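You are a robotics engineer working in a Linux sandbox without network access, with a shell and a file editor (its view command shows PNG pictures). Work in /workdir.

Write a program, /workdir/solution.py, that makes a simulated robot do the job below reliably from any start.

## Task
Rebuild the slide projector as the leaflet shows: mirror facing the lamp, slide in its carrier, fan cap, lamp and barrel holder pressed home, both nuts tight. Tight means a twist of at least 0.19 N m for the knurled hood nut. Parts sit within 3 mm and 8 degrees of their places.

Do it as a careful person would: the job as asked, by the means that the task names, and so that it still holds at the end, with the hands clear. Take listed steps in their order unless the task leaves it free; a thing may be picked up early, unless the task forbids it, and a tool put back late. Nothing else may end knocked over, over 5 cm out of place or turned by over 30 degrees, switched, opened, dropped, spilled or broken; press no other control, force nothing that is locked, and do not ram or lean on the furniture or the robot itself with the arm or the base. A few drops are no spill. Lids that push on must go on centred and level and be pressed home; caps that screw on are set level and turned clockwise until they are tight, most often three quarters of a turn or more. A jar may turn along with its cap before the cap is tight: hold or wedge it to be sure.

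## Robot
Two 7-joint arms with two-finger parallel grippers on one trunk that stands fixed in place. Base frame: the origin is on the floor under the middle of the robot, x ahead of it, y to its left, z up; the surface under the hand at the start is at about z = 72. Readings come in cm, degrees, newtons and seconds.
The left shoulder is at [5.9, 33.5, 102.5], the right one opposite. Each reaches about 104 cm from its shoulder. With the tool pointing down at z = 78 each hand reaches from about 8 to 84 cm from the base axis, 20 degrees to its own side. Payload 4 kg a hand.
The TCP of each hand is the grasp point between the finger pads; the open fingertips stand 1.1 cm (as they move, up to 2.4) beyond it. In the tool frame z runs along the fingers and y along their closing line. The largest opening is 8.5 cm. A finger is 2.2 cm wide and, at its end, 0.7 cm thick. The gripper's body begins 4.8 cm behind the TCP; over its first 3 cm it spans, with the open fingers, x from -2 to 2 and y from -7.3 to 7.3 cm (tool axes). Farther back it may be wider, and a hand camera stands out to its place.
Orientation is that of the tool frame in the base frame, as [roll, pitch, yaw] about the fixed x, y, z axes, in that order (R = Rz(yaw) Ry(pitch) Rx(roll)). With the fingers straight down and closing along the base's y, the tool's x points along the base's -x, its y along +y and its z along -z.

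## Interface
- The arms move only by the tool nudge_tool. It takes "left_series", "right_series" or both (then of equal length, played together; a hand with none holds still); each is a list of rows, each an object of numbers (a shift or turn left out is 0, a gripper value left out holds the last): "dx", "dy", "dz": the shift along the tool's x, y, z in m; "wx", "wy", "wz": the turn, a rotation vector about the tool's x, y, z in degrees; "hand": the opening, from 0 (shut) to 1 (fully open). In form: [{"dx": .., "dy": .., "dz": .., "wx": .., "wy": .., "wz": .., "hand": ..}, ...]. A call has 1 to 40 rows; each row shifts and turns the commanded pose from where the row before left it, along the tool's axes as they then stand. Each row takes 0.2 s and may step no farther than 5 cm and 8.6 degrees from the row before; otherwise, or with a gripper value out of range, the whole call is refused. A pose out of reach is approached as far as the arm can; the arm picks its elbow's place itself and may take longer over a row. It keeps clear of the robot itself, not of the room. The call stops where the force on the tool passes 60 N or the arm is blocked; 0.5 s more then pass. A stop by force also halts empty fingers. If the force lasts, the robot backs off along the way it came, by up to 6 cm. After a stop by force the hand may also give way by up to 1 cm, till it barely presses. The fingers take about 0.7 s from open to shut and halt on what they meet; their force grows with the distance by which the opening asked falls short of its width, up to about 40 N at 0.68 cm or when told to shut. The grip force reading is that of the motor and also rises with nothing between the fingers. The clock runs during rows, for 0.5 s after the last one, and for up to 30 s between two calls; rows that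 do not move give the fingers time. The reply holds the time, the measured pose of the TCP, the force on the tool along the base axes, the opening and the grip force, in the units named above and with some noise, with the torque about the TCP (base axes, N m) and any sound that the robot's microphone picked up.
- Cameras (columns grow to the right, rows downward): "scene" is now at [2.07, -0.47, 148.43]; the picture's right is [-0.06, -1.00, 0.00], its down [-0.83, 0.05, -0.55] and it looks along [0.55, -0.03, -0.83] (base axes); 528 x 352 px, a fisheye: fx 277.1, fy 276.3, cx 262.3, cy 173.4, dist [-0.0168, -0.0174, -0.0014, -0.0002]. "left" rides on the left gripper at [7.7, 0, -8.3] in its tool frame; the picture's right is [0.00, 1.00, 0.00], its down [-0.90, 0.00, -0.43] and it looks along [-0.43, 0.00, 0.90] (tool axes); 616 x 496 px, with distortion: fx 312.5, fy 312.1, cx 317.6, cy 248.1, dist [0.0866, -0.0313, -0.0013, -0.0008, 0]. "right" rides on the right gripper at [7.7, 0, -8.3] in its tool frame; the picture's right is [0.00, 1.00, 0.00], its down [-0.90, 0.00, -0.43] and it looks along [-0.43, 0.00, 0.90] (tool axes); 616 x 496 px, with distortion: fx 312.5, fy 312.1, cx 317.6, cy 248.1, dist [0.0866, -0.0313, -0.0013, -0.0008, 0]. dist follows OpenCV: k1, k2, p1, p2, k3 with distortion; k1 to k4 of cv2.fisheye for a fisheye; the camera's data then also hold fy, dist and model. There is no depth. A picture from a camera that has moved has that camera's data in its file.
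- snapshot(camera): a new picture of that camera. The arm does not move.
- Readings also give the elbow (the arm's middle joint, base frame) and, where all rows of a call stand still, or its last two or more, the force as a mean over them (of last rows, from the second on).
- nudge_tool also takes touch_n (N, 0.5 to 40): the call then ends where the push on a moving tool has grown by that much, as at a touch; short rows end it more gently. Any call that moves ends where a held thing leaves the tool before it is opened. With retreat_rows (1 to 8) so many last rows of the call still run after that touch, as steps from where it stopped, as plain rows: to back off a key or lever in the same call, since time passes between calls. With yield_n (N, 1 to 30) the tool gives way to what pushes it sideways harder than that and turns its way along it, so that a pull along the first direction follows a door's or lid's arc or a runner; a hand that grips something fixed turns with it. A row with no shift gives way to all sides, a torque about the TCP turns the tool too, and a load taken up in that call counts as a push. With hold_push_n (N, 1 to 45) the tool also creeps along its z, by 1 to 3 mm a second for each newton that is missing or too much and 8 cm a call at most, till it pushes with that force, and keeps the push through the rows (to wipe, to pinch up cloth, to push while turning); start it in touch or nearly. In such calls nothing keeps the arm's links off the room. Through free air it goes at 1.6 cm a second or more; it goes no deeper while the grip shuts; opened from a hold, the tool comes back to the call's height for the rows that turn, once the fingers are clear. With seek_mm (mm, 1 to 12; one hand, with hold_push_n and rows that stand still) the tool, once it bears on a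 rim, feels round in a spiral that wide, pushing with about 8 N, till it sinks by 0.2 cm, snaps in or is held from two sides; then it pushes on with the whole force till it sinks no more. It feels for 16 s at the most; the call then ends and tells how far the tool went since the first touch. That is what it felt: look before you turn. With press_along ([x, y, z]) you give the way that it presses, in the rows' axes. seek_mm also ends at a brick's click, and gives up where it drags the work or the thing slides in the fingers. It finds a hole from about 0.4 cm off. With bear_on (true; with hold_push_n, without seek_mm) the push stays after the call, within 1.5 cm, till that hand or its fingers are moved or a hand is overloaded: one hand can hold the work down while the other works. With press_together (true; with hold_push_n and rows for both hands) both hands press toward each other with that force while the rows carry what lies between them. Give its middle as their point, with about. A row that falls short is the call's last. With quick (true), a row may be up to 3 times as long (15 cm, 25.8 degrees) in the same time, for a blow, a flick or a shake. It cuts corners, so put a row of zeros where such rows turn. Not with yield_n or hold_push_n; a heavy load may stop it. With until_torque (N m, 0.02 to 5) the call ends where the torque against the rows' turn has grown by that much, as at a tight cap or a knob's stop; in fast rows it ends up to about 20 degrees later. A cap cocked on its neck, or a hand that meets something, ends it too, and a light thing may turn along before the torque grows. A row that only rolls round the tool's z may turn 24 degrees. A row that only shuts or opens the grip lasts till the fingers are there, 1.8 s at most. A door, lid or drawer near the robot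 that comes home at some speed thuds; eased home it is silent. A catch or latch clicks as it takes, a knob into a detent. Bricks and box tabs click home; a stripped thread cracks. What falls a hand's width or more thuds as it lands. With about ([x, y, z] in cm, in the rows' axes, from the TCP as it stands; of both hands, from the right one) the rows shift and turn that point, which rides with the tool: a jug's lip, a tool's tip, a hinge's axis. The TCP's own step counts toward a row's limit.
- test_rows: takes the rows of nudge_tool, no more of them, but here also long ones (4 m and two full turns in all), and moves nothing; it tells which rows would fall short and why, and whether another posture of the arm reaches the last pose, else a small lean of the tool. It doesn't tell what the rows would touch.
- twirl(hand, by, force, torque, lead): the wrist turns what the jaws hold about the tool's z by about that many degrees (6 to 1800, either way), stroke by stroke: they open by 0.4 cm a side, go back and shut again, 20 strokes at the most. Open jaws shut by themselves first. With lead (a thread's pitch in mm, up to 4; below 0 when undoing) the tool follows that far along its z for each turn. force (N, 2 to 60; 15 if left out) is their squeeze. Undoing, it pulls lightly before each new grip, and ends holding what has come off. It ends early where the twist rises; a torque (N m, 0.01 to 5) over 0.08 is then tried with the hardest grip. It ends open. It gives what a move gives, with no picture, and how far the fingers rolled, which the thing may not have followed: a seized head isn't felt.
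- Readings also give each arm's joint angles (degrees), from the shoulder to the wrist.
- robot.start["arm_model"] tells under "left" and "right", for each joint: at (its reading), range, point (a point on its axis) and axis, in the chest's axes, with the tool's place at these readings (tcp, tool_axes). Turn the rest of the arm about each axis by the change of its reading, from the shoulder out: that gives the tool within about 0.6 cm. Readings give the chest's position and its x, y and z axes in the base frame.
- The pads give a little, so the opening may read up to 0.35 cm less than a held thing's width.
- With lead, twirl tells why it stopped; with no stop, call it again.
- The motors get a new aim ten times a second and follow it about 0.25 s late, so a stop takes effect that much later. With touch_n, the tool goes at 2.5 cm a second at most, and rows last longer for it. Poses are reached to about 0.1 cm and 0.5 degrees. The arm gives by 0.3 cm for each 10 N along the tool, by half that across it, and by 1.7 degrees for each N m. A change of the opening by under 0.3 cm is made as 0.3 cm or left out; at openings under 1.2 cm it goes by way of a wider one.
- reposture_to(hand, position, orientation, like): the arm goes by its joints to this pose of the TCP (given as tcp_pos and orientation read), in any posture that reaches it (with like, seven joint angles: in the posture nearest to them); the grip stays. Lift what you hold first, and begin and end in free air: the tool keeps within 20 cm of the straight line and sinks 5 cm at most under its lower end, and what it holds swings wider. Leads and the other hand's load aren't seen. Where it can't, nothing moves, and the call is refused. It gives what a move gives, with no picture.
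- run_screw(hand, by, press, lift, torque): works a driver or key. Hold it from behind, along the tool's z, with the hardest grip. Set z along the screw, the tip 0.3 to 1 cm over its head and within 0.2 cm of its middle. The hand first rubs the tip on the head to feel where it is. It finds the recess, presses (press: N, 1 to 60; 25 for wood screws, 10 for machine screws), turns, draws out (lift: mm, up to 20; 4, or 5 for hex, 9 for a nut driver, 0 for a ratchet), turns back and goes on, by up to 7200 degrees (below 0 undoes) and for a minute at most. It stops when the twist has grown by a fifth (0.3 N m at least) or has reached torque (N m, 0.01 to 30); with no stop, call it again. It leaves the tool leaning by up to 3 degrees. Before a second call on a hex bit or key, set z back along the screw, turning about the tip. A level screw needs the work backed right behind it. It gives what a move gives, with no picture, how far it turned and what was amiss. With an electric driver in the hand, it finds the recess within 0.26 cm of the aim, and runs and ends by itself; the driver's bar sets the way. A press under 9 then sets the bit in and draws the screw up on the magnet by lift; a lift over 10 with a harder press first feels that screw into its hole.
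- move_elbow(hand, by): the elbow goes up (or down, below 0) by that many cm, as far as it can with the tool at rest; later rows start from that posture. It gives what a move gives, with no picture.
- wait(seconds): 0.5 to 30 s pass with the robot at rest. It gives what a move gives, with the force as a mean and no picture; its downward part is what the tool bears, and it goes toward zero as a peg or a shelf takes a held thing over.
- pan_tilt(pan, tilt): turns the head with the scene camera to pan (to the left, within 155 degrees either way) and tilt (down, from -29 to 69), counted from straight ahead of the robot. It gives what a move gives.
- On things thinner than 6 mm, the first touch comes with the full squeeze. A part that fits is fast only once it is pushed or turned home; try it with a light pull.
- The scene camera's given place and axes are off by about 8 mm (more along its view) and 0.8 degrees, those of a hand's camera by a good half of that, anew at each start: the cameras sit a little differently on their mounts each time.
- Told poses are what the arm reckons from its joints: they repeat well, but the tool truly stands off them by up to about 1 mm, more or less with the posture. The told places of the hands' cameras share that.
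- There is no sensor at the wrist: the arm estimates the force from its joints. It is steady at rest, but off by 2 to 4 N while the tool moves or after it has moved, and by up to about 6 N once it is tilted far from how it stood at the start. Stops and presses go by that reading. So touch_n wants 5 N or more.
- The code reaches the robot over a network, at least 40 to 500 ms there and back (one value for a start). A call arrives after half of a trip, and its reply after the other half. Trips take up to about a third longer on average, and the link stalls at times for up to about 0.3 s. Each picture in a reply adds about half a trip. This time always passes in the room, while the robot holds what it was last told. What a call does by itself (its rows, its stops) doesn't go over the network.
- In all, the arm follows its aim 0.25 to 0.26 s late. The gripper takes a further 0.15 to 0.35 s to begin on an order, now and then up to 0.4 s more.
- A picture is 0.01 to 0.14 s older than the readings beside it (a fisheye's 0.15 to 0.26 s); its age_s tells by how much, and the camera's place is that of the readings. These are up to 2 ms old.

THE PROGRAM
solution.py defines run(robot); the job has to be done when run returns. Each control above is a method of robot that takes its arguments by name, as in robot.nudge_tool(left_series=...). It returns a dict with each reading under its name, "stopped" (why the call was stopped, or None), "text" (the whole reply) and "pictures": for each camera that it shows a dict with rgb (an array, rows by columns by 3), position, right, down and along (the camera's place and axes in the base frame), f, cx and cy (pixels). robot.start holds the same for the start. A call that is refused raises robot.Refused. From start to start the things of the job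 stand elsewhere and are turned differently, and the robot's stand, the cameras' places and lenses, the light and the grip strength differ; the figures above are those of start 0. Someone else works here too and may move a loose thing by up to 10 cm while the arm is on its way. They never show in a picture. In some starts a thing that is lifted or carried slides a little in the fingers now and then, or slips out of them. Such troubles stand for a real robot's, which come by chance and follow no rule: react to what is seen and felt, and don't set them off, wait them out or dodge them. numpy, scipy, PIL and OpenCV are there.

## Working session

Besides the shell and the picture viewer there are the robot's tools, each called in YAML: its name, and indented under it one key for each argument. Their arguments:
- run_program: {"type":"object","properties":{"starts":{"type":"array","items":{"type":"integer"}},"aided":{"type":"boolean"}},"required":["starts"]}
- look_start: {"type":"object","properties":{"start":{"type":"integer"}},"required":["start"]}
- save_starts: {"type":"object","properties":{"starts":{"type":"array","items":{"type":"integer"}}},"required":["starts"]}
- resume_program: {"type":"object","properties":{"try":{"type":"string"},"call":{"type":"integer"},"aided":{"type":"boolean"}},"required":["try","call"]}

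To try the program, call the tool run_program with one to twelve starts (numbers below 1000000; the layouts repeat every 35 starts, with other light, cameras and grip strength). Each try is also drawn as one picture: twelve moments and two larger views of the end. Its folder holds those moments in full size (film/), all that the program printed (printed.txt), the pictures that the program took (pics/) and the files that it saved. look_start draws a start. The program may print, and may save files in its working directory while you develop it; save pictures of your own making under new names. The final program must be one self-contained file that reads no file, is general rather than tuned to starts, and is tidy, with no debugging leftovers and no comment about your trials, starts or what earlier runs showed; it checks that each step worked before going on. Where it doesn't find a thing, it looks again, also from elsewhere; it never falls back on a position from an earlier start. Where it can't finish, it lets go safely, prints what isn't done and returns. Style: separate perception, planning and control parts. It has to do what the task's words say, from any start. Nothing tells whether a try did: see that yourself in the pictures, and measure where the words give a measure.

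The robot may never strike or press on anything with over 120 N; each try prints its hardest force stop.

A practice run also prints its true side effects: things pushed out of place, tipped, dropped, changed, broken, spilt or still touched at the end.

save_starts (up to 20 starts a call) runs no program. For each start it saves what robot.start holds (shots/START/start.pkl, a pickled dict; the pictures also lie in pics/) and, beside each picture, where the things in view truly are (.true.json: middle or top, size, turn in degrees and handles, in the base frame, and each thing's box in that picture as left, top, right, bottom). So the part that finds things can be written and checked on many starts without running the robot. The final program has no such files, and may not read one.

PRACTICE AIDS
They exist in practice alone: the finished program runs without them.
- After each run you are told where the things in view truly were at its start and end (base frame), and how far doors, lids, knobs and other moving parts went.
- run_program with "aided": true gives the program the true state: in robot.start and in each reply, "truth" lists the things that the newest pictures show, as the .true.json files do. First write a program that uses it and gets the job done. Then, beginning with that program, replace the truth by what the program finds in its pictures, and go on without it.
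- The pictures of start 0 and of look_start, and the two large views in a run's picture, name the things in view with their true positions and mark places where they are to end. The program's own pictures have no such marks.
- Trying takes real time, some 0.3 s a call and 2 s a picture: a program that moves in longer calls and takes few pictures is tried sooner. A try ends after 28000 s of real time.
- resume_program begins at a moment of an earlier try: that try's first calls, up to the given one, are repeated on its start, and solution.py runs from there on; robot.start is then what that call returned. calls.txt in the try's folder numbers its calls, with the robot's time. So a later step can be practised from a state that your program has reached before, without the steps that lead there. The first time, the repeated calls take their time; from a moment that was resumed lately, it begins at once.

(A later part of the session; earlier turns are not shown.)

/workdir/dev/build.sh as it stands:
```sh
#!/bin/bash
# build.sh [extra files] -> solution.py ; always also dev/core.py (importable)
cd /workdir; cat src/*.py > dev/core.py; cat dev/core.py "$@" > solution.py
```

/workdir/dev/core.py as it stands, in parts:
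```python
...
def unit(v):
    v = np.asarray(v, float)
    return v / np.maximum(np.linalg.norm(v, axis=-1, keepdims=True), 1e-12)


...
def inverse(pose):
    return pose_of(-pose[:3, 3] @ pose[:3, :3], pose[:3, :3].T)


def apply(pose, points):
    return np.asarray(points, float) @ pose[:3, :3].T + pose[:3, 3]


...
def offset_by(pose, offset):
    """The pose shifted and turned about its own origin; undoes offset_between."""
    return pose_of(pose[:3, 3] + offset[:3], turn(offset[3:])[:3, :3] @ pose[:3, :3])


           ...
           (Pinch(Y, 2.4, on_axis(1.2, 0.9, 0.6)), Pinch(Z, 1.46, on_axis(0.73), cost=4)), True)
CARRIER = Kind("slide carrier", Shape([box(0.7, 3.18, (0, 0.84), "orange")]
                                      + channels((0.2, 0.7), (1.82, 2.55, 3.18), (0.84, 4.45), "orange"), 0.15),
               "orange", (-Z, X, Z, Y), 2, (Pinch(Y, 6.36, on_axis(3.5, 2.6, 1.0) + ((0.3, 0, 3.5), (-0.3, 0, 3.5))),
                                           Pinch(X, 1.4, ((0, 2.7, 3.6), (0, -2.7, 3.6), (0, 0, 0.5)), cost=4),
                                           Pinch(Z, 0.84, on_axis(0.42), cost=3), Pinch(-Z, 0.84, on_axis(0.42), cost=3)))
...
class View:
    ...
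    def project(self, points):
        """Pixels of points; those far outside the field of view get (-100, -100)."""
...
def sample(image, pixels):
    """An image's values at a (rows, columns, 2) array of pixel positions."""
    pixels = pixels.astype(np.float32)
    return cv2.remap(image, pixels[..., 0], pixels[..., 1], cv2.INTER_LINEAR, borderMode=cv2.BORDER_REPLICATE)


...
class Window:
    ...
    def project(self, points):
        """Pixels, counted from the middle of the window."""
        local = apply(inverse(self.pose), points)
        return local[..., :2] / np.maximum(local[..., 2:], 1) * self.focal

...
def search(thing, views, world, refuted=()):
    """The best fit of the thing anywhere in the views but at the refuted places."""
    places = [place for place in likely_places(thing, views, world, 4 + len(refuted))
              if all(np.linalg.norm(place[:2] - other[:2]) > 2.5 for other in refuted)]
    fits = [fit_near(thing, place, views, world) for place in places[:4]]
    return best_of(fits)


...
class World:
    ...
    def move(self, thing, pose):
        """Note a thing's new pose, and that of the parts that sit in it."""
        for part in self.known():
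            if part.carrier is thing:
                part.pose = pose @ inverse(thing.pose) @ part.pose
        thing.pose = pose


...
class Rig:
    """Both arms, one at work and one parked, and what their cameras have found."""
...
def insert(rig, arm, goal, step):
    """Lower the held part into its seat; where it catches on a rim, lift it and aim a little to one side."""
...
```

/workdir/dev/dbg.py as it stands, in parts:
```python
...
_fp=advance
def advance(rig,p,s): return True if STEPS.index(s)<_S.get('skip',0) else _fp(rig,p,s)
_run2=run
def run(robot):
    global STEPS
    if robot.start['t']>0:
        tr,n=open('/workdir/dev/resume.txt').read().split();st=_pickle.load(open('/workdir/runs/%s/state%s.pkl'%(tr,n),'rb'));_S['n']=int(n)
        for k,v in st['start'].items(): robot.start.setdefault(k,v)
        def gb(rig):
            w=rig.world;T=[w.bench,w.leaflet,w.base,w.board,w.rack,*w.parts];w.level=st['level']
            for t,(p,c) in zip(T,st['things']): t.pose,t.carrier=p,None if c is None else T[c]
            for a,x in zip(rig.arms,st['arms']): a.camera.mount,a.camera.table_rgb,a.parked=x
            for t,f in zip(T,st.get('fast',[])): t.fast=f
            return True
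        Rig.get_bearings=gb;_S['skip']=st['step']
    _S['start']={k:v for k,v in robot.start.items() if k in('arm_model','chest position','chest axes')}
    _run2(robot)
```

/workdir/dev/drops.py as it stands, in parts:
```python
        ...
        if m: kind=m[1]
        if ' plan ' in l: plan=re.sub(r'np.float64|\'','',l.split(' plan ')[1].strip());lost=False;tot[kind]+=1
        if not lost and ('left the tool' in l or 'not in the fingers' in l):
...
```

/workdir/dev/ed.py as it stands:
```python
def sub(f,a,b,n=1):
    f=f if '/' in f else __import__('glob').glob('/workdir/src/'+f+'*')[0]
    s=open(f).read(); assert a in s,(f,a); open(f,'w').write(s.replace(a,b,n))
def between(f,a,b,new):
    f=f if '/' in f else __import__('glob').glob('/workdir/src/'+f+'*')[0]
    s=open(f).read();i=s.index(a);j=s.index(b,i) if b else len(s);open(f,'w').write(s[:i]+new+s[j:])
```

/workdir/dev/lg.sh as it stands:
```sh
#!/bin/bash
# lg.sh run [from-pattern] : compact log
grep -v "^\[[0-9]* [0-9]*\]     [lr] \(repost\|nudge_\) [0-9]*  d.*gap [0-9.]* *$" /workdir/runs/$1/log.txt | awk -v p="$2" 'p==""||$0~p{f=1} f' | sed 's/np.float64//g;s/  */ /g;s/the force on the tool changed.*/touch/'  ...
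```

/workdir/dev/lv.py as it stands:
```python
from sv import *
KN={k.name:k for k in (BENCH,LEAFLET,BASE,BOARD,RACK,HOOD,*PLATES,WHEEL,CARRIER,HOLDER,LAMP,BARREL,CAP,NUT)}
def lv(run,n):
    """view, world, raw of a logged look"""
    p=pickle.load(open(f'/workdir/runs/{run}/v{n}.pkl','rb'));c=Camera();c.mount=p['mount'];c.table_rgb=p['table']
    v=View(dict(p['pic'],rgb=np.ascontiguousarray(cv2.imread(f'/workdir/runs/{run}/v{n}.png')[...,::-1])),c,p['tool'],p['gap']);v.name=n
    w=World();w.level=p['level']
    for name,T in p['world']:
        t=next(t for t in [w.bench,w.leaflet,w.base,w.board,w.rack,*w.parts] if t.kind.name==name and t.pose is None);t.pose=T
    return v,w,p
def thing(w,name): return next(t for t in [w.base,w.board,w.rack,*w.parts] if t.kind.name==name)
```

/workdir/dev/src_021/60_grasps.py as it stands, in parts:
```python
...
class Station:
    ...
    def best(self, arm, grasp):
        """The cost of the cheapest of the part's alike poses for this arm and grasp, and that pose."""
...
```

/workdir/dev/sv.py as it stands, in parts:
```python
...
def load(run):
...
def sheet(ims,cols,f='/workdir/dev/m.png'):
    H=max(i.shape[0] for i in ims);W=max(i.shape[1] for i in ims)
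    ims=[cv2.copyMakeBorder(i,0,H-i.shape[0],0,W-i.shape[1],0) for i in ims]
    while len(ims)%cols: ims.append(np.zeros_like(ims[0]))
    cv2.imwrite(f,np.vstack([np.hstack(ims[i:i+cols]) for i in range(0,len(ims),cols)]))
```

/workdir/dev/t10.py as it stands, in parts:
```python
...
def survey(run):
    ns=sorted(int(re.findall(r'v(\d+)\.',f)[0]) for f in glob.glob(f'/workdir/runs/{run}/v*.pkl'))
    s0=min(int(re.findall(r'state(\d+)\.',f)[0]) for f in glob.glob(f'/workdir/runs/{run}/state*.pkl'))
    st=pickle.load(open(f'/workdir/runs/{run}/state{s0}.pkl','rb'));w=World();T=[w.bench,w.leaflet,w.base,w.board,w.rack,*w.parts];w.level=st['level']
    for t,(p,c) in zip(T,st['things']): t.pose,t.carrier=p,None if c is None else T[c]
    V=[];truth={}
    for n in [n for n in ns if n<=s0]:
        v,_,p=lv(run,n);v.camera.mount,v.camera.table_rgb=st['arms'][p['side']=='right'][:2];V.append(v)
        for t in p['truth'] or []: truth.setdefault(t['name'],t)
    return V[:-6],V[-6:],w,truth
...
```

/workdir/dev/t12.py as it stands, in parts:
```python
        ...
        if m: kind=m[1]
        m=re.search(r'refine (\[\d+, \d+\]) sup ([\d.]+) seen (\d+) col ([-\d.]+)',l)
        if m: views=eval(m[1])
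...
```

```bash
cd /workdir; for r in 027_start9 027_start28 027_start2; do echo "#### $r"; awk '/== lamp/{f=1} /== mirror/{f=0} f' runs/$r/log.txt | grep -E "located|plan|hand v|part in base|== " | sed 's/np.float64//g;s/  */ /g' | cut -c1-150 | awk '/part in base/{n++; if(n%1==0)print; next} /hand v/{h++; if(h<5||h%4==0)print; next} {print}' | head -44; done
```

```text
#### 027_start9
[167 358] == lamp real 289
[175 371] located lamp [ 77.19 -6.21 73.23 -31.99 85.65 30.45] off goal [19.4 -9.97 -5.4 ] 100.7 true-fit [-0.06 -0.06 -0.03]
[175 371] plan False ('right', (2.7), (2.3), 'lean 15 cam +0.3 hd 40', 'lean 15 cam +0.3 hd 0')
[186 393] hand v186 sup 0.71 seen 499 col 0.76 ft 1.0 m 0.70 [ 0.01 -0.01 0. 0.01 -0.03 -0.04] true-fit [ 0.02 -0.07 0.02]
[191 402] hand v191 sup 0.71 seen 496 col 0.76 ft 1.0 m 0.70 [ 0. 0.01 0. -0.01 -0.01 0.02] true-fit [-0.08 0.05 -0.03]
[193 406] part in base frame [ -3.21 -20.89 1.17 -69.3 -69.17 -69.36]
[195 408] == lamp real 324
[202 424] located lamp [ 38.64 4.76 73.21 -121.77 10.64 -121.7 ] off goal [-18.61 -0.46 -5.42] 114.1 true-fit [-0.04 0.03 -0.01]
[202 424] plan True ('right', (6.8), (2.3), 'lean 46 cam +0.7 hd -170', 'lean 45 cam -0.7 hd -90')
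[212 440] hand v212 sup 0.78 seen 533 col 0.67 ft 1.0 m 0.77 [ 0.02 -0.01 0.02 0.08 0.03 -0.08] true-fit [-0.09 0.06 0.04]
[217 458] hand v217 sup 0.77 seen 523 col 0.33 ft 1.0 m 0.57 [ 0. 0. -0. 0.03 0.03 -0.04] true-fit [-0.03 0.05 -0.03]
[222 463] part in base frame [ -3.43 0.05 5.23 -0.12 -0.46 179.82]
[228 470] part in base frame [ -3.5 0.08 5.29 -0.03 0.35 179.82]
[234 477] part in base frame [ -3.2 0.05 5.35 -0.03 -0.12 -179.81]
[238 482] hand v238 sup 0.84 seen 525 col 0.23 ft 1.0 m 0.55 [ 0.01 0. 0.01 -0.02 -0.07 0. ] true-fit [ 0.06 0.05 -0.02]
[240 484] part in base frame [ -3.49 -0. 5.36 -0.3 0.28 -174.78]
[246 492] part in base frame [ -3.38 0.03 5.35 -0.38 -0.37 174.66]
[252 499] part in base frame [ -3.36 -0.14 5.32 -0.24 0.33 179.99]
[258 507] part in base frame [ -3.45 0.13 5.32 -0.09 -0.44 -179.92]
[262 511] hand v262 sup 0.86 seen 526 col 0.41 ft 1.0 m 0.70 [-0.01 0. -0.01 0.02 0.04 -0.04] true-fit [-0.03 0.04 0.01]
[264 514] part in base frame [ -3.54 -0.01 5.32 -0.45 -0.7 -175.1 ]
[270 521] part in base frame [ -3.45 -0.02 5.38 -0.5 0.22 175.65]
[276 528] part in base frame [ -3.26 0. 5.35 0.2 -0.37 -175.1 ]
[282 536] part in base frame [ -3.45 -0.08 5.3 -0.02 -0.41 175.31]
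[286 540] hand v286 sup 0.75 seen 528 col 0.38 ft 1.0 m 0.59 [-0.03 0.01 -0.02 0.03 -0.05 -0.05] true-fit [0.04 0.07 0.02]
[288 543] part in base frame [ -3.57 -0.07 5.33 0.06 -0.28 179.87]
[294 549] part in base frame [ -3.55 0.14 5.33 0.51 -0.26 -179.97]
[300 556] part in base frame [ -3.2 -0.11 5.27 -0.6 -0.11 179.72]
[303 562] part in base frame [ -3.39 -0.04 4.31 0.81 -0.67 179.97]
[312 580] == lamp real 469
[319 594] located lamp [59.5 5.28 76.46 1.04 0.08 89.21] off goal [0.05 0.05 0.14] 1.3 true-fit [-0.03 -0.05 -0.16]
#### 027_start28
[128 230] == lamp real 222
[136 243] located lamp [ 48.25 -16.02 73.16 67.67 70.38 -67.9 ] off goal [-11.19 -8.51 -5.44] 90.1 true-fit [-0.03 0.02 0.04]
[136 243] plan True ('right', (5.7), (2.3), 'lean 45 cam +0.7 hd 92', 'lean 45 cam -0.7 hd -90')
[148 262] hand v148 sup 0.76 seen 539 col 0.65 ft 1.0 m 0.75 [-0.05 0.01 -0.03 -0.01 -0.02 0.02] true-fit [-0.04 0.11 -0.01]
[153 276] hand v153 sup 0.80 seen 534 col 0.16 ft 1.0 m 0.48 [0.02 0. 0.01 0. 0.02 0.01] true-fit [-0. -0.07 0. ]
[156 278] hand v156 sup 0.81 seen 534 col 0.29 ft 1.0 m 0.57 [ 0. -0. 0. 0.01 0.02 0. ] true-fit [-0.04 -0.08 0.02]
[158 281] part in base frame [ -3.43 0.02 5.34 -0.06 0.01 -179.96]
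[162 285] hand v162 sup 0.83 seen 534 col 0.25 ft 1.0 m 0.56 [-0.01 -0. -0. 0.01 -0.07 0.01] true-fit [ 0.03 -0.01 0.01]
[164 288] part in base frame [ -3.44 -0.06 5.31 0.47 -0.32 -179.75]
[170 295] part in base frame [ -3.22 -0. 5.34 0.52 -0.79 -179.65]
[176 302] part in base frame [ -3.51 0.01 5.31 -0.22 0.18 -175.1 ]
[182 309] part in base frame [ -3.38 0.05 5.33 -0.02 -0.3 175.25]
[185 316] part in base frame [ -3.48 0.05 4.33 0.74 -0.43 175.18]
[195 335] == lamp real 311
[202 346] located lamp [59.53 -9.71 76.41 1.91 -0.67 89.37] off goal [0.06 0.02 0.11] 2.0 true-fit [ 0.04 -0.03 -0.11]
#### 027_start2
[126 235] == lamp real 220
[134 248] located lamp [ 72.19 -14.54 73.22 122.76 10.46 -122.87] off goal [ 10.36 -10.1 -5.36] 115.3 true-fit [-0.02 0.01 -0.02]
[134 248] plan True ('right', (10.7), (2.3), 'lean 30 cam -0.5 hd -171', 'lean 60 cam +0.9 hd 90')
[146 274] hand v146 sup 0.68 seen 405 col 0.53 ft 1.0 m 0.61 [ 0.02 -0.01 0.01 0.06 -0.03 0.11] true-fit [ 0.03 -0.03 -0.02]
[151 282] hand v151 sup 0.66 seen 400 col 0.54 ft 1.0 m 0.60 [ 0.03 0. 0.02 -0.02 -0.08 -0.03] true-fit [0.06 0.01 0.02]
[154 285] hand v154 sup 0.70 seen 399 col 0.53 ft 1.0 m 0.63 [-0. 0. -0. -0. -0.07 -0. ] true-fit [0.01 0.02 0.05]
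[156 288] part in base frame [-3.42 0.01 5.01 0.07 0.02 -0.39]
[160 293] hand v160 sup 0.79 seen 404 col 0.60 ft 1.0 m 0.75 [ 0.01 -0.01 0. 0.03 -0.09 0.05] true-fit [-0.01 0.01 0.01]
[162 295] part in base frame [-3.31 -0.06 5.21 -0.04 0.04 -0.21]
[168 303] part in base frame [-3.6 0.02 5.33 -0.16 0.29 0.07]
[174 310] part in base frame [-3.44 0.04 5.34 0.2 0.25 4.66]
[180 317] part in base frame [-3.41 -0.09 5.29 0.13 -0.23 -4.57]
[183 324] part in base frame [-3.52 0.02 4.35 0.41 0.97 -4.51]
[193 342] == lamp real 311
[200 355] located lamp [ 59.6 -4.8 76.42 -0.83 0.43 -89.63] off goal [0.07 0.04 0.15] 0.9 true-fit [-0.03 -0.01 -0.12]
```

```bash
cd /workdir/dev; ls ../runs/005_start0 | head -40; cat > t.py <<'E'
from lv import *
import re
ims=[]
for run in ('027_start1','027_start5','027_start31','027_start9'):
    L=open(f'/workdir/runs/{run}/log.txt').read()
    seg=L[L.index('== slide carrier'):L.index('== slide real')]
    ns=eval(re.findall(r'refine (\[\d+, \d+\])',seg)[-1]);first=eval(re.findall(r'refine (\[\d+, \d+\])',seg)[0])
    for n in (first[0],first[1],ns[0]):
        v,w,raw=lv(run,n);t=thing(w,'slide carrier')
        c=v.project(apply(t.pose,CARRIER.shape.corners));lo=np.clip(c.min(0)-15,0,None).astype(int);hi=(c.max(0)+15).astype(int)
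        im=(255*(v.rgb[lo[1]:hi[1],lo[0]:hi[0],::-1]/255.)**.7).astype(np.uint8);s=330/max(im.shape[:2]);ims.append(cv2.resize(im,None,fx=s,fy=s,interpolation=cv2.INTER_CUBIC))
sheet([ims[i] for i in (0,3,6,9,1,4,7,10,2,5,8,11)],4)
E
python t.py
```

```text
base_0.pkl
base_1.pkl
base_10.pkl
base_11.pkl
base_2.pkl
base_3.pkl
base_4.pkl
base_5.pkl
base_6.pkl
base_7.pkl
base_8.pkl
base_9.pkl
calls.txt
film
film.png
leaf_0_-13.pkl
leaf_0_-20.pkl
leaf_0_-6.pkl
leaf_0_1.pkl
leaf_0_8.pkl
leaf_1_-13.pkl
leaf_1_-20.pkl
leaf_1_-6.pkl
leaf_1_1.pkl
leaf_1_8.pkl
leaf_2_-13.pkl
leaf_2_-20.pkl
leaf_2_-6.pkl
leaf_2_1.pkl
leaf_2_8.pkl
left_0.pkl
left_1.pkl
left_2.pkl
left_3.pkl
left_4.pkl
left_5.pkl
part_0.pkl
part_1.pkl
part_2.pkl
part_3.pkl
```

View /workdir/dev/m.png

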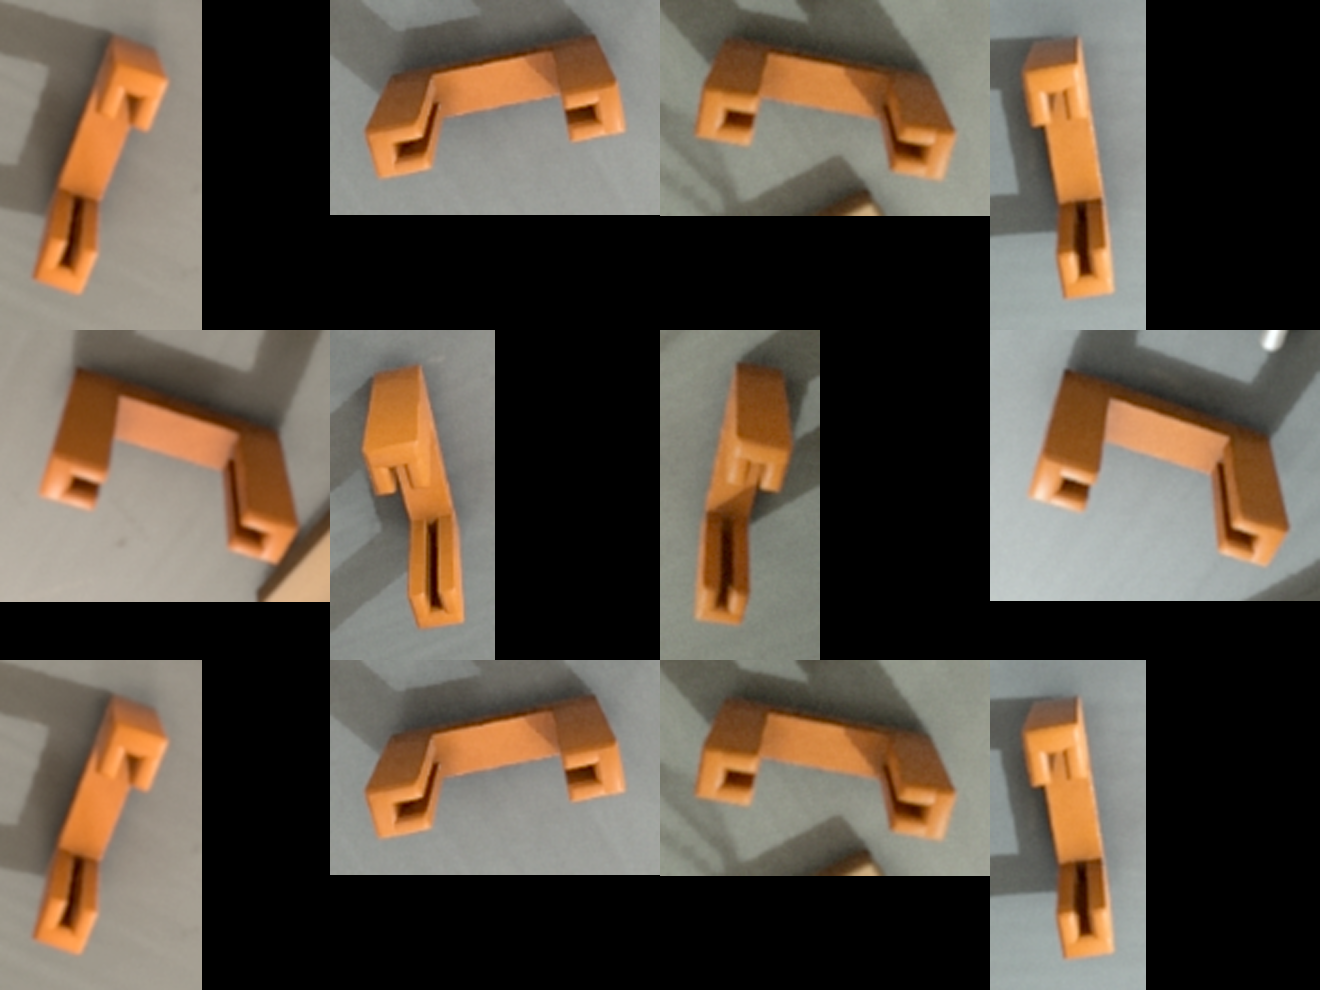

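```bash
cd /workdir/dev; cat > t.py <<'E'
import pickle,cv2,numpy as np
from sv import *
ims=[]
for r in (0,1,2):
    for y in (-13,1):
        p=pickle.load(open(f'/workdir/runs/005_start0/leaf_{r}_{y}.pkl','rb'));p=p.get('pic',p);ims.append(np.ascontiguousarray(p['rgb'][...,::-1]))
sheet(ims,2)
E
python t.py
```

```text
(no output)
```

View /workdir/dev/m.png

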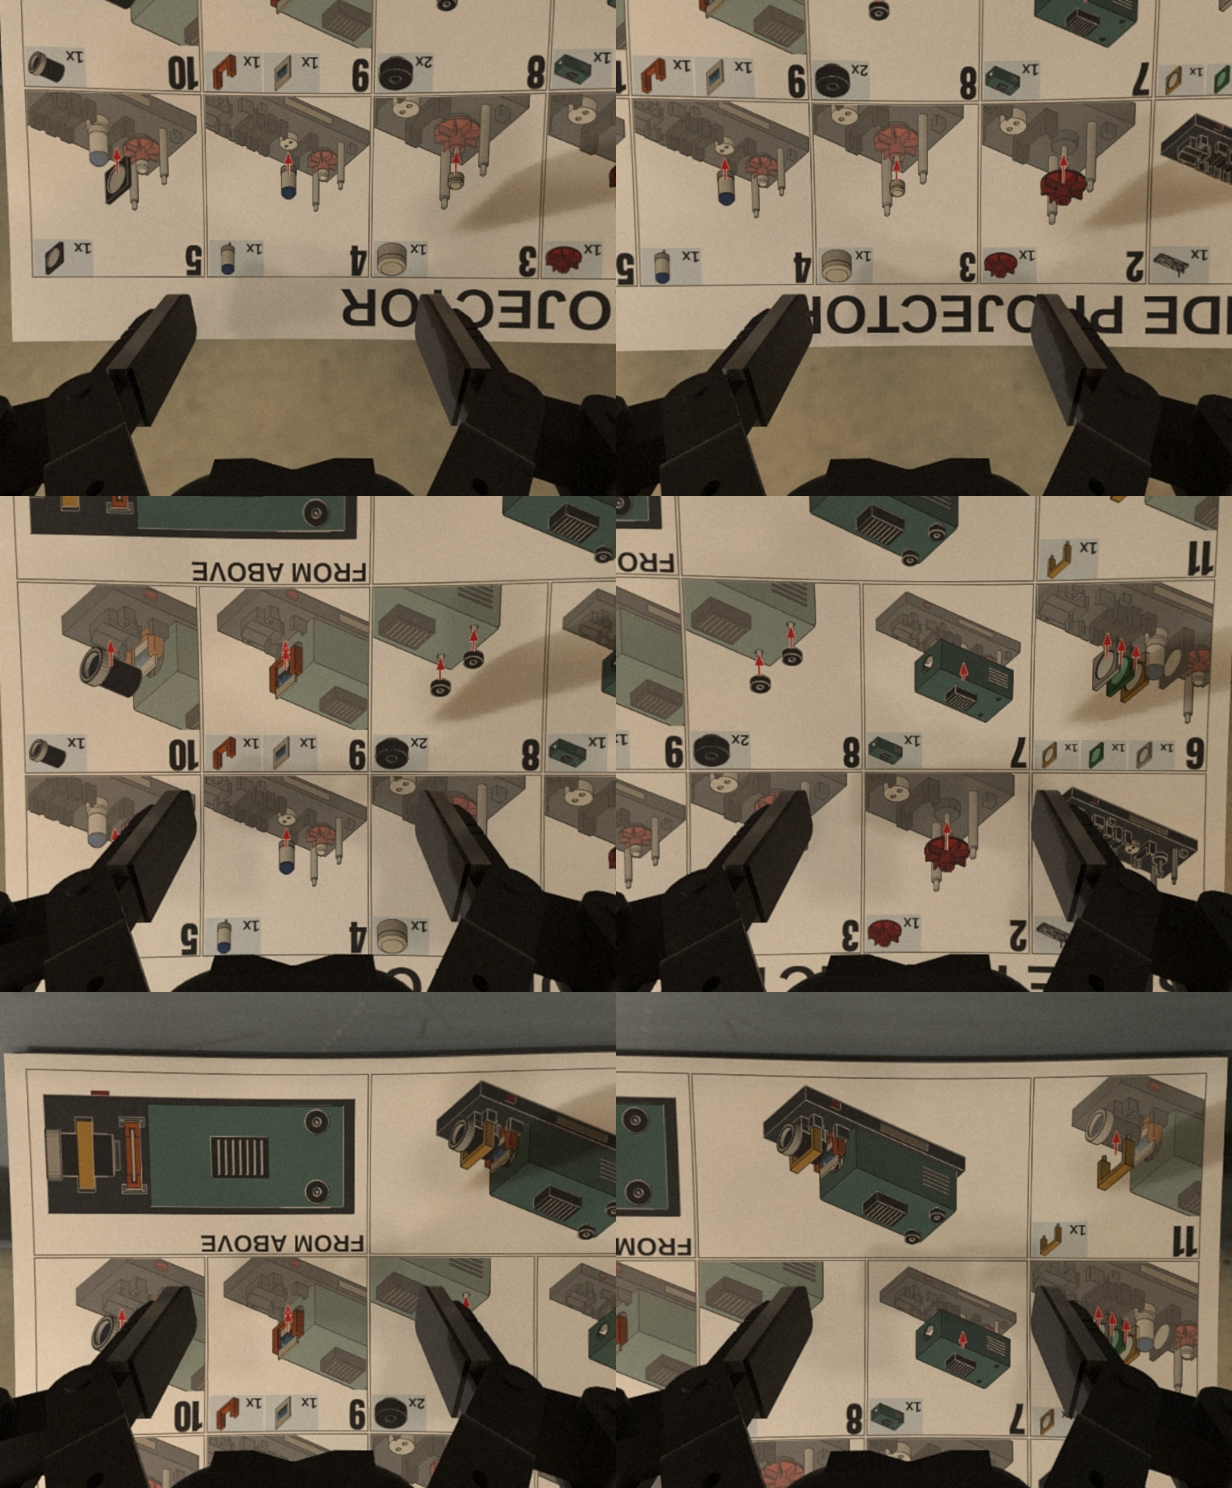

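```bash
cd /workdir/dev; cat > t.py <<'E'
from lv import *
import re
ims=[]
a=np.array([-9.7,0.]);b=np.array([5.2,26.4])
U,Vv=np.meshgrid(np.linspace(21,-21,420),np.linspace(1,0,300))
for run in sorted(glob.glob('/workdir/runs/027*'))+sorted(glob.glob('/workdir/runs/024*'))[:8]:
    run=run.split('/')[-1];best=(0,None)
    for f in glob.glob(f'/workdir/runs/{run}/v*.pkl'):
        p=pickle.load(open(f,'rb'));L=[T for n,T in p['world'] if n=='leaflet']
        if not L: continue
        cam=p['tool']@p['mount'];c=apply(L[0],(-16,-2.8,12.2));loc=apply(inverse(cam),c);nrm=L[0][:3,:3]@unit([0,-26.4,14.9])
        if loc[2]>5 and abs(loc[0]/loc[2])<.85 and -.7<loc[1]/loc[2]<.2:
            s=max(unit(cam[:3,3]-c)@nrm,0)/np.linalg.norm(loc)**2
            if s>best[0]: best=(s,int(f.split('/v')[-1][:-4]))
    if best[1] is None: continue
    v,w,raw=lv(run,best[1]);U,Vv=np.meshgrid(np.linspace(-21.5,-9,250),np.linspace(.7,.25,270))
    P=np.dstack([U,a[0]+(b-a)[0]*Vv,a[1]+(b-a)[1]*Vv]);im=sample(v.rgb,v.project(apply(w.leaflet.pose,P)))[...,::-1]
    im=np.ascontiguousarray(np.clip(im*230./np.percentile(im,90,axis=(0,1)),0,255).astype(np.uint8));cv2.putText(im,run[4:],(3,14),0,.5,(255,0,0));ims.append(im)
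sheet(ims,5)
E
python t.py
```

```text
(no output)
```

View /workdir/dev/m.png

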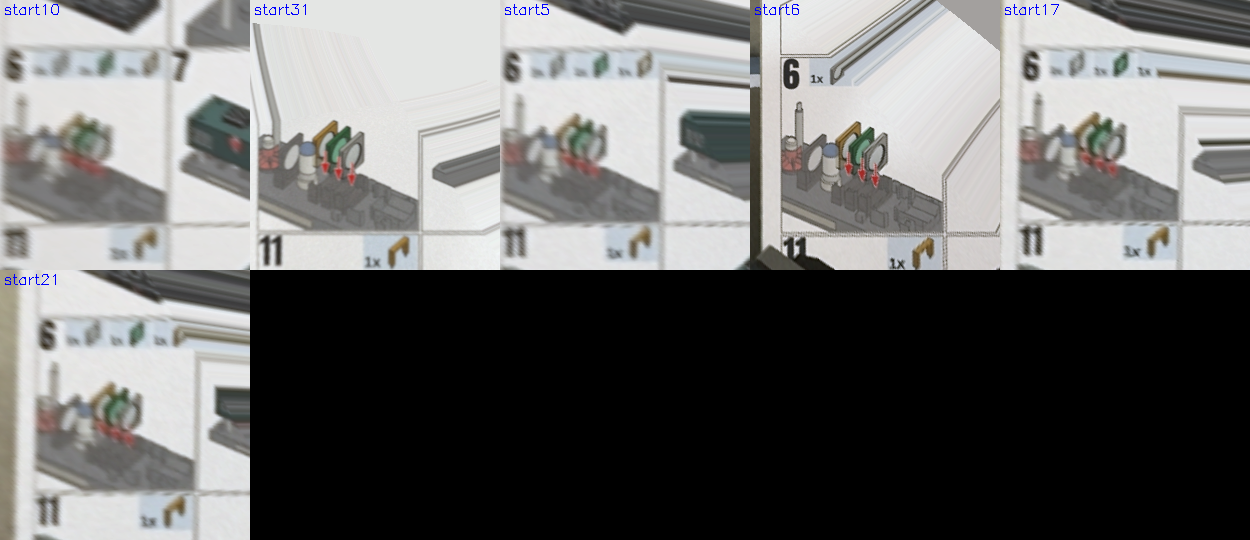

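```bash
cd /workdir/dev; cat > t15.py <<'E'
import pickle,glob,numpy as np,re,sys
np.set_printoptions(suppress=True,linewidth=200,precision=1)
NM={'lamp':'projector lamp','mirror':'lamp mirror','slide':'colour slide','hood':'lamp hood','hood nut':'knurled hood nut'}
for d in sorted(glob.glob('/workdir/runs/'+sys.argv[1])):
    fs=sorted(glob.glob(d+'/v*.pkl'),key=lambda f:int(re.search(r'v(\d+)',f.split('/')[-1])[1]))
    seen={};held=set()
    for f in fs:
        p=pickle.load(open(f,'rb'));n=f.split('/v')[-1][:-4]
        if p['load']: held.add(NM.get(p['load'],p['load']))
        for t in p['truth'] or []:
            k=t['name'];c=np.array(t['centre'])
            if k in held or k.startswith(('lock','light','glass','globe','wire','post','lever','relock','red cr','steel lock')): continue
            L=seen.setdefault(k,[])
            if not any(np.linalg.norm(c-o)<1 for o,_ in L):
                if len(L)>=(2 if 'nut' in k else 1): print(d[-11:],k,'first seen v',L[0][1],'moved by v',n,c-L[0][0])
                L.append((c,n))
E
python t15.py '02[3467]*' | head -50
```

```text
024_start20 barrel holder first seen v 4 moved by v 858 [-3.8  8.5  0. ]
024_start25 projector lamp first seen v 4 moved by v 137 [-2.6 -1.6  0. ]
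/026_start0 lamp hood first seen v 4 moved by v 335 [ 7.5 -0.2  0. ]
026_start27 projector lamp first seen v 4 moved by v 140 [-8.5  4.8  0. ]
026_start28 colour slide first seen v 4 moved by v 312 [0.  0.  4.5]
026_start28 colour slide first seen v 4 moved by v 317 [  1.4 -33.4  10.5]
026_start28 colour slide first seen v 4 moved by v 320 [  1.5 -33.5   6.2]
026_start28 colour slide first seen v 4 moved by v 329 [  1.5 -33.8   2.8]
026_start29 colour slide first seen v 4 moved by v 1019 [0.  0.  4.5]
026_start29 colour slide first seen v 4 moved by v 1024 [  3.  -33.2  10.5]
026_start29 colour slide first seen v 4 moved by v 1027 [  3.  -33.3   6.2]
026_start29 colour slide first seen v 4 moved by v 1036 [  3.  -33.2   2.8]
026_start29 colour slide first seen v 4 moved by v 1137 [  2.2 -32.5   2.8]
026_start29 projector base first seen v 23 moved by v 1137 [-1.   0.5  0. ]
026_start29 colour slide first seen v 4 moved by v 1150 [  2.2 -33.2   3.7]
026_start29 projector base first seen v 23 moved by v 1150 [-1.1  0.4  1.3]
026_start31 lamp hood first seen v 4 moved by v 371 [3.  5.8 0. ]
/027_start1 fan cap first seen v 4 moved by v 100 [2.6 7.5 0. ]
027_start20 fan wheel first seen v 4 moved by v 64 [ 9.5 -0.7  0. ]
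/027_start9 fan cap first seen v 4 moved by v 90 [ 6.4 -2.3  0. ]
```

```bash
cd /workdir; python - <<'E'
import sys; sys.path.insert(0,'dev')
from ed import *
sub('dev/dbg.py',"tr,n=open('/workdir/dev/resume.txt').read().split();","tr,n,*fake=open('/workdir/dev/resume.txt').read().split();")
sub('dev/dbg.py',"""            return True
        Rig.get_bearings""","""            for name in fake:
                t=getattr(w,name);w.move(t,offset_by(t.pose,np.array([3,-4,0,0,0,9.])))
            return True
        Rig.get_bearings""")
E
dev/build.sh dev/dbg.py; grep "== " runs/027_start5/log.txt | tr '\n' ';'; ls runs/027_start5 | grep state | tr '\n' ' '
```

```text
[45 92] == fan wheel real 145;[76 162] == fan wheel real 172;[83 174] == fan cap real 178;[119 234] == fan cap real 218;[128 247] == lamp real 227;[170 343] == lamp real 292;[177 357] == mirror real 300;[207 411] == mirror real 334;[218 436] == brass-framed lens real 344;[248 485] == brass-framed lens real 374;[255 497] == green heat filter real 380;[285 542] == green heat filter real 409;[292 554] == steel-framed lens real 415;[322 598] == steel-framed lens real 440;[329 617] == hood real 448;[359 669] == hood real 474;[366 679] == hood nut real 479;[400 923] == hood nut real 648;[407 938] == hood nut real 654;[442 1175] == hood nut real 816;[449 1184] == slide carrier real 821;[478 1237] == slide carrier real 846;[485 1249] == slide real 852;[515 1308] == slide real 880;[522 1327] == lens barrel real 888;[554 1388] == lens barrel real 917;[561 1398] == barrel holder real 922;[600 1465] == barrel holder real 963;state119.pkl state128.pkl state170.pkl state177.pkl state207.pkl state218.pkl state248.pkl state255.pkl state285.pkl state292.pkl state322.pkl state329.pkl state359.pkl state366.pkl state400.pkl state407.pkl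 state442.pkl state449.pkl state45.pkl state478.pkl state485.pkl state515.pkl state522.pkl state554.pkl state561.pkl state600.pkl state76.pkl state83.pkl 
```

```bash
cd /workdir; echo "027_start5 177 rack base" > dev/resume.txt
```

```text
(no output)
```

resume_program:
  try: "027_start5"
  call: 177
  aided: true

```text
start 5: the program ran to its end; ended at 1577 s after 482 calls; force stops 0; side effects: none; picture: runs/028_start5/film.png
truly, at the start (base frame, cm): lamp mirror middle [53.8, 29.7, 75.7], turned -105.0 degrees; brass-framed lens middle [51.4, 20.8, 75.7], turned -105.0 degrees; green heat filter middle [54.7, 32.7, 75.7], turned -105.0 degrees; steel-framed lens middle [52.2, 23.8, 75.7], turned -105.0 degrees; fan wheel middle [60.3, -41.4, 73.2], turned 175.0 degrees; slide carrier middle [41.8, -29.0, 74.3], turned 72.0 degrees; colour slide middle [53.0, 26.8, 75.7], turned -105.0 degrees; lens barrel middle [43.6, -7.5, 74.2], turned -175.0 degrees; lamp hood middle [67.3, 25.3, 76.9], turned -91.0 degrees; fan cap middle [54.5, -23.9, 73.6], turned -111.0 degrees; projector lamp middle [47.0, -41.1, 73.2], turned 73.0 degrees; barrel holder middle [72.5, -14.2, 72.7], turned 156.0 degrees; knurled hood nut middle [66.6, -1.1, 72.7], turned 111.0 degrees; knurled hood nut middle [43.5, -21.4, 72.7], turned -24.0 degrees; post cap middle [54.5, 41.5, 73.6], turned -90.0 degrees; lock cover screw middle [60.2, 41.0, 73.8], turned -90.0 degrees
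truly, at the end (base frame, cm): slide carrier middle [54.5, -10.0, 77.3], turned 90.0 degrees; colour slide middle [54.5, -10.0, 78.5], turned -90.0 degrees; lens barrel middle [54.4, -14.8, 78.5], turned -90.0 degrees; lamp hood middle [54.5, 1.0, 79.9], turned -90.0 degrees; barrel holder middle [54.6, -14.4, 78.6], turned -90.0 degrees; knurled hood nut middle [51.1, 7.8, 83.6], turned 73.0 degrees; glass globe middle [51.2, -61.0, 78.8], turned -90.0 degrees; lock bolt middle [49.0, 52.4, 74.8], turned -90.0 degrees; lock lever middle [49.0, 42.3, 74.1], turned -90.0 degrees; globe gasket middle [51.2, -51.2, 74.2], turned -90.0 degrees; lock parts board middle [54.5, 47.5, 72.9], turned -90.0 degrees; wire guard middle [61.0, -56.0, 79.7], turned -90.0 degrees; lock plate middle [52.8, 70.0, 76.1], turned -90.0 degrees; lens rack middle [53.0, 26.8, 73.3], turned -105.0 degrees; light base middle [56.8, -76.0, 75.9], turned -90.0 degrees; red cross-head screwdriver middle [67.8, 50.0, 73.5], turned -90.0 degrees
Setback: the base is no longer where it was.
The projector is rebuilt.
```

```bash
cd /workdir; dev/lg.sh 028_start5 "" 170 | head -62
```

```text
[177 0] == mirror real 108
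[184 373] rack sup 0.04 seen 3011 col 0.00 ft 1.0 m 0.02 [0.16 0.02 0. 0. 0. 0.01]
[190 381] refine [187, 190] sup 0.12 seen 6927 col -0.48 ft 1.0 m 0.00 [ 0.15 0.12 0.08 -0.28 -2.17 -0.9 ]
[190 381] near sup 0.68 seen 6860 col 0.52 ft 1.0 m 0.69 [53. 26.79 71.98 0.45 -0.07 74.59]
[196 393] rack sup 0.69 seen 2845 col 0.00 ft 1.0 m 0.34 [ 0.01 -0.03 -0. -0. 0. 0.03]
[196 393] contrast 0.13 [ 1. -0. 0.]
[196 393] contrast 0.87 [-1. 0. 0.]
[196 393] REVERSED
[196 393] located mirror [ 53.83 29.74 75.68 0. -0. -105.47] off goal [-2.73 30.86 -2.83] 24.5 true-fit [-0.03 -0.03 0.02]
[196 393] plan True ('left', (0.3), (5.0), 'lean 0 cam -0.0 hd -105', 'lean 0 cam +0.0 hd -81')
[196 393] - grasp
[199 401] refine [199] sup 0.74 seen 573 col 0.03 ft 1.0 m 0.36 [ 0.05 0.17 -0.04 2.36 -0.76 -0.25]
[201 406] l nudge_ 4 {'touch_n': 12} d [ 0.01 0.1 -4.89] miss [-0.03 -0.04 -0.02 -0.12 -0.07 -0.18] F [-0.3 0.5 -0.3] gap 6.23 
[202 407] l nudge_ 5 {'touch_n': 7} d [ 0.02 -0.01 -1.25] miss [-0.01 -0.05 -0.07 -0.03 -0.1 -0.18] F [-1.3 2.6 -0.8] gap 6.23 
[204 413] l nudge_ 6 {'touch_n': 14} d [0.01 0.03 7.94] miss [-0.03 -0.03 -0.01 -0.12 -0.07 -0.18] F [-0.4 0.9 -1.6] gap 5.0 
[206 414] hand v206 sup 0.73 seen 784 col 0.00 ft 1.0 m 0.34 [-0.02 -0.01 -0.01 -0.04 0.1 -0.07] true-fit [-0.06 -0.08 0.07]
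[206 414] - insert
[211 421] hand v211 sup 0.72 seen 784 col 0.00 ft 1.0 m 0.33 [ 0. 0. 0. 0.02 0.09 -0.12] true-fit [-0.01 -0.1 0.14]
[211 421] base sup 0.15 seen 2711 col 0.00 ft 1.0 m 0.07 [ 0. -0.04 -0. -0. -0. -0.01]
[211 421] !! SETBACK the base is no longer where it was
[211 421] - clear_hand
[212 423] - set_down
[216 428] hand v216 sup 0.73 seen 773 col 0.00 ft 1.0 m 0.34 [ 0.05 -0. 0.62 -0. 0.05 0.04] true-fit [ 0.02 -0.08 0.1 ]
[217 430] l nudge_ 2 {'touch_n': 12} d [-0.04 -0.01 -2.6 ] miss [-0.05 -0.03 -0.03 -0.13 0.22 0.16] F [ 0.3 3. -1.2] gap 5.0 
[218 432] l nudge_ 5 {'touch_n': 7} d [ 0.08 0.06 -0.77] miss [ 0.03 0.03 0.3 -0.13 0.22 0.16] F [-0.8 1.1 0.6] gap 5.0 touch
[218 432] part in base frame [-15.53 -16.27 2.46 -0.22 -0.05 -8.88]
[218 432] - let_go
[220 434] == mirror real 139
[227 449] refine [224, 227] sup 0.19 seen 9432 col -0.10 ft 1.0 m 0.08 [-0.19 -0.09 -0.11 0.26 0.14 0.23]
[227 449] near sup 0.71 seen 8966 col 0.56 ft 1.0 m 0.74 [ 54.52 -3.28 71.99 -0.16 -0.11 -89.96]
[227 449] refine [224, 227] sup 0.72 seen 628 col 0.24 ft 1.0 m 0.49 [-0.08 -0.01 -0.05 -0.04 -0.09 0.39]
[227 449] near sup 0.34 seen 619 col 0.32 ft 1.0 m 0.25 [ 44.87 -7.36 74.02 118.87 8.53 -125.63]
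[233 462] refine [230, 233] sup 0.83 seen 1054 col 0.08 ft 1.0 m 0.46 [ 0.03 -0.14 0.09 0.17 -0.11 0.13]
[233 462] near sup 0.83 seen 1075 col 0.08 ft 1.0 m 0.46 [ 39.05 5.4 74.52 -0.05 0.11 -89.71]
[233 462] contrast 0.65 [ 1. -0. 0.]
[233 462] contrast 0.14 [-1. 0. 0.]
[233 462] located mirror [ 39.05 5.4 74.52 0. -0. -89.71] off goal [-15.47 2.46 -3.99] 0.2 true-fit [-0.05 0.01 -0.02]
[233 462] plan True ('right', (0.2), (5.0), 'lean 0 cam -0.0 hd 90', 'lean 0 cam +0.0 hd 90')
[233 462] - grasp
[236 465] refine [236] sup 0.87 seen 368 col -0.01 ft 1.0 m 0.37 [-0. -0.04 -0.07 0.14 -0.03 -0.05]
[238 469] r nudge_ 4 {'touch_n': 12} d [-0.03 -0.07 -4.94] miss [-0.05 -0.04 -0.03 0. -0.2 -0.03] F [1.2 0.4 0.9] gap 6.19 
[239 471] r nudge_ 5 {'touch_n': 7} d [ 0.07 0.06 -1.19] miss [ 0.02 0.02 -0.02 0. -0.1 -0.03] F [2.1 0.3 1.7] gap 6.19 
[241 475] r nudge_ 3 {'touch_n': 14} d [ 0.01 -0.01 3.97] miss [ 0.04 0.01 -0.01 0.1 -0.2 -0.03] F [ 2. 0. -1.2] gap 5.0 
[243 476] hand v243 sup 0.89 seen 450 col 0.00 ft 1.0 m 0.39 [-0.04 0. -0.03 -0.05 0.12 0.03] true-fit [-0.09 0.07 0.04]
[243 476] - insert
[246 478] hand v246 sup 0.84 seen 448 col 0.00 ft 1.0 m 0.37 [-0. -0. -0. -0.04 0.09 0.04] true-fit [-0.07 0.09 -0.01]
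[246 478] base sup 0.62 seen 2447 col 0.00 ft 1.0 m 0.30 [ 0.03 0.01 0. -0.01 -0. 0.01]
[247 481] r nudge_ 4 {'touch_n': 12} d [ 0.11 0.05 -5.31] miss [ 0.02 0. -0.01 0.22 -0.29 0.08] F [1.6 1.7 1.4] gap 5.0 
[249 482] hand v249 sup 0.87 seen 448 col 0.00 ft 1.0 m 0.38 [-0. 0. -0. 0. 0.03 -0.01] true-fit [-0.07 0.13 -0. ]
[249 482] base sup 0.65 seen 6301 col 0.00 ft 1.0 m 0.32 [-0.01 0. 0. -0.01 -0.01 0. ]
[251 486] r nudge_ 12 {'touch_n': 7} d [-0.03 -0.04 -2.59] miss [-0. -0.02 0.28 0.16 -0.08 -0.01] F [ 1. -1.7 4.9] gap 5.0 
[252 487] part in base frame [-6.19 0. 6.51 0.08 0.16 -0.01]
[252 487] - let_go
[254 490] == mirror real 163
[263 504] base sup 0.67 seen 7561 col 0.00 ft 1.0 m 0.33 [-0.03 0.01 0. -0. 0.01 -0.06]
[263 504] located mirror [ 54.53 3.15 78.5 -0. -0. -90.05] off goal [ 0.01 0.19 -0.02] 0.0 true-fit [-0.03 -0.15 -0. ]
[263 504] == brass-framed lens real 168
[271 524] rack sup 0.69 seen 2839 col 0.00 ft 1.0 m 0.34 [-0.01 0.07 0. 0. 0. 0.05]
[271 524] located brass-framed lens [ 51.39 20.83 75.69 0. -0. -105.35] off goal [-3.13 23.57 -2.83] 15.3 true-fit [ 0.01 -0.03 0.01]
[271 524] plan True ('left', (0.2), (5.0), 'lean 0 cam -0.0 hd -105', 'lean 0 cam +0.0 hd -90')
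[271 524] - grasp
[274 532] refine [274] sup 0.73 seen 573 col 0.46 ft 1.0 m 0.64 [ 0.03 0.09 -0. 1.57 -0.55 -0.4 ]
```

```bash
cd /workdir; rm -f dev/resume.txt; python - <<'E'
import ast,re,collections,glob,pickle,numpy as np
src=open('dev/core.py').read();tree=ast.parse(src)
used=collections.Counter(n.id for n in ast.walk(tree) if isinstance(n,ast.Name) and isinstance(n.ctx,ast.Load))
used.update(n.attr for n in ast.walk(tree) if isinstance(n,ast.Attribute) and isinstance(n.ctx,ast.Load))
for n in ast.walk(tree):
    if isinstance(n,(ast.FunctionDef,ast.ClassDef)) and not used[n.name] and not n.name.startswith('__'): print('unused def',n.name)
    if isinstance(n,ast.Name) and isinstance(n.ctx,ast.Store) and not used[n.id] and n.id!='_': print('unused var',n.id,n.lineno)
    if isinstance(n,ast.Attribute) and isinstance(n.ctx,ast.Store) and not used[n.attr]: print('unused attr',n.attr)
    if isinstance(n,ast.alias) and not used[(n.asname or n.name)]: print('unused import',n.name)
    if isinstance(n,ast.FunctionDef):
        loc={x.id for x in ast.walk(n) if isinstance(x,ast.Name) and isinstance(x.ctx,ast.Load)}
        for a in n.args.args:
            if a.arg not in loc and a.arg!='self': print('unused arg',n.name,a.arg)
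        for x in ast.walk(n):
            if isinstance(x,ast.Name) and isinstance(x.ctx,ast.Store) and x.id not in loc and x.id!='_': print('unused local',n.name,x.id)
L=[len(l) for l in src.split('\n')];print('lines',len(L),'>120:',sum(l>120 for l in L),'>130:',sum(l>130 for l in L),max(L))
nd=[n.name for n in ast.walk(tree) if isinstance(n,(ast.FunctionDef,ast.ClassDef)) and not ast.get_docstring(n) and n.end_lineno-n.lineno>5];print('no docstring',nd)
T=[]
for d in glob.glob('runs/02[3467]*'):
    f=sorted(glob.glob(d+'/state*.pkl'))[0];T+=[a[1] for a in pickle.load(open(f,'rb'))['arms']]
T=np.array(T);print(T.min(0),T.max(0),np.percentile(T[:,1],[5,50,95]),np.log(T[:,::2]/T[:,1:2]).min(0),np.log(T[:,::2]/T[:,1:2]).max(0))
E
awk 'length>120{print FILENAME":"FNR":"length}' src/*.py | tr '\n' ' '
```

```text
unused def on_level
lines 2154 >120: 35 >130: 7 139
no docstring ['base_solids', 'Fit', 'World', 'run', '__init__', '__init__', '__init__', '__init__', '__init__', 'aloft', '__init__', '__init__', 'travel', 'survey']
[79.23567 79.53648 72.86795] [137.2986  142.14386 133.1138 ] [ 93.53029633 107.67165375 127.78676605] [-0.07825579 -0.14260228] [ 0.06647861 -0.01740889]
src/10_geometry.py:195:126 src/20_shapes.py:33:123 src/20_shapes.py:189:125 src/20_shapes.py:199:126 src/20_shapes.py:200:130 src/20_shapes.py:203:122 src/20_shapes.py:214:121 src/20_shapes.py:223:122 src/20_shapes.py:224:129 src/20_shapes.py:226:132 src/20_shapes.py:228:130 src/20_shapes.py:229:125 src/30_edges.py:176:122 src/30_edges.py:206:123 src/30_edges.py:240:124 src/35_colours.py:66:130 src/35_colours.py:97:121 src/40_search.py:16:122 src/40_search.py:34:131 src/40_search.py:36:131 src/40_search.py:70:122 src/40_search.py:136:122 src/40_search.py:241:125 src/55_ways.py:70:122 src/55_ways.py:114:129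 src/55_ways.py:120:129 src/60_grasps.py:8:132 src/60_grasps.py:34:132 src/60_grasps.py:127:123 src/60_grasps.py:192:139 src/70_arm.py:31:130 src/70_arm.py:76:132 src/75_rig.py:84:121 src/75_rig.py:141:127 src/80_hands.py:174:122 
```

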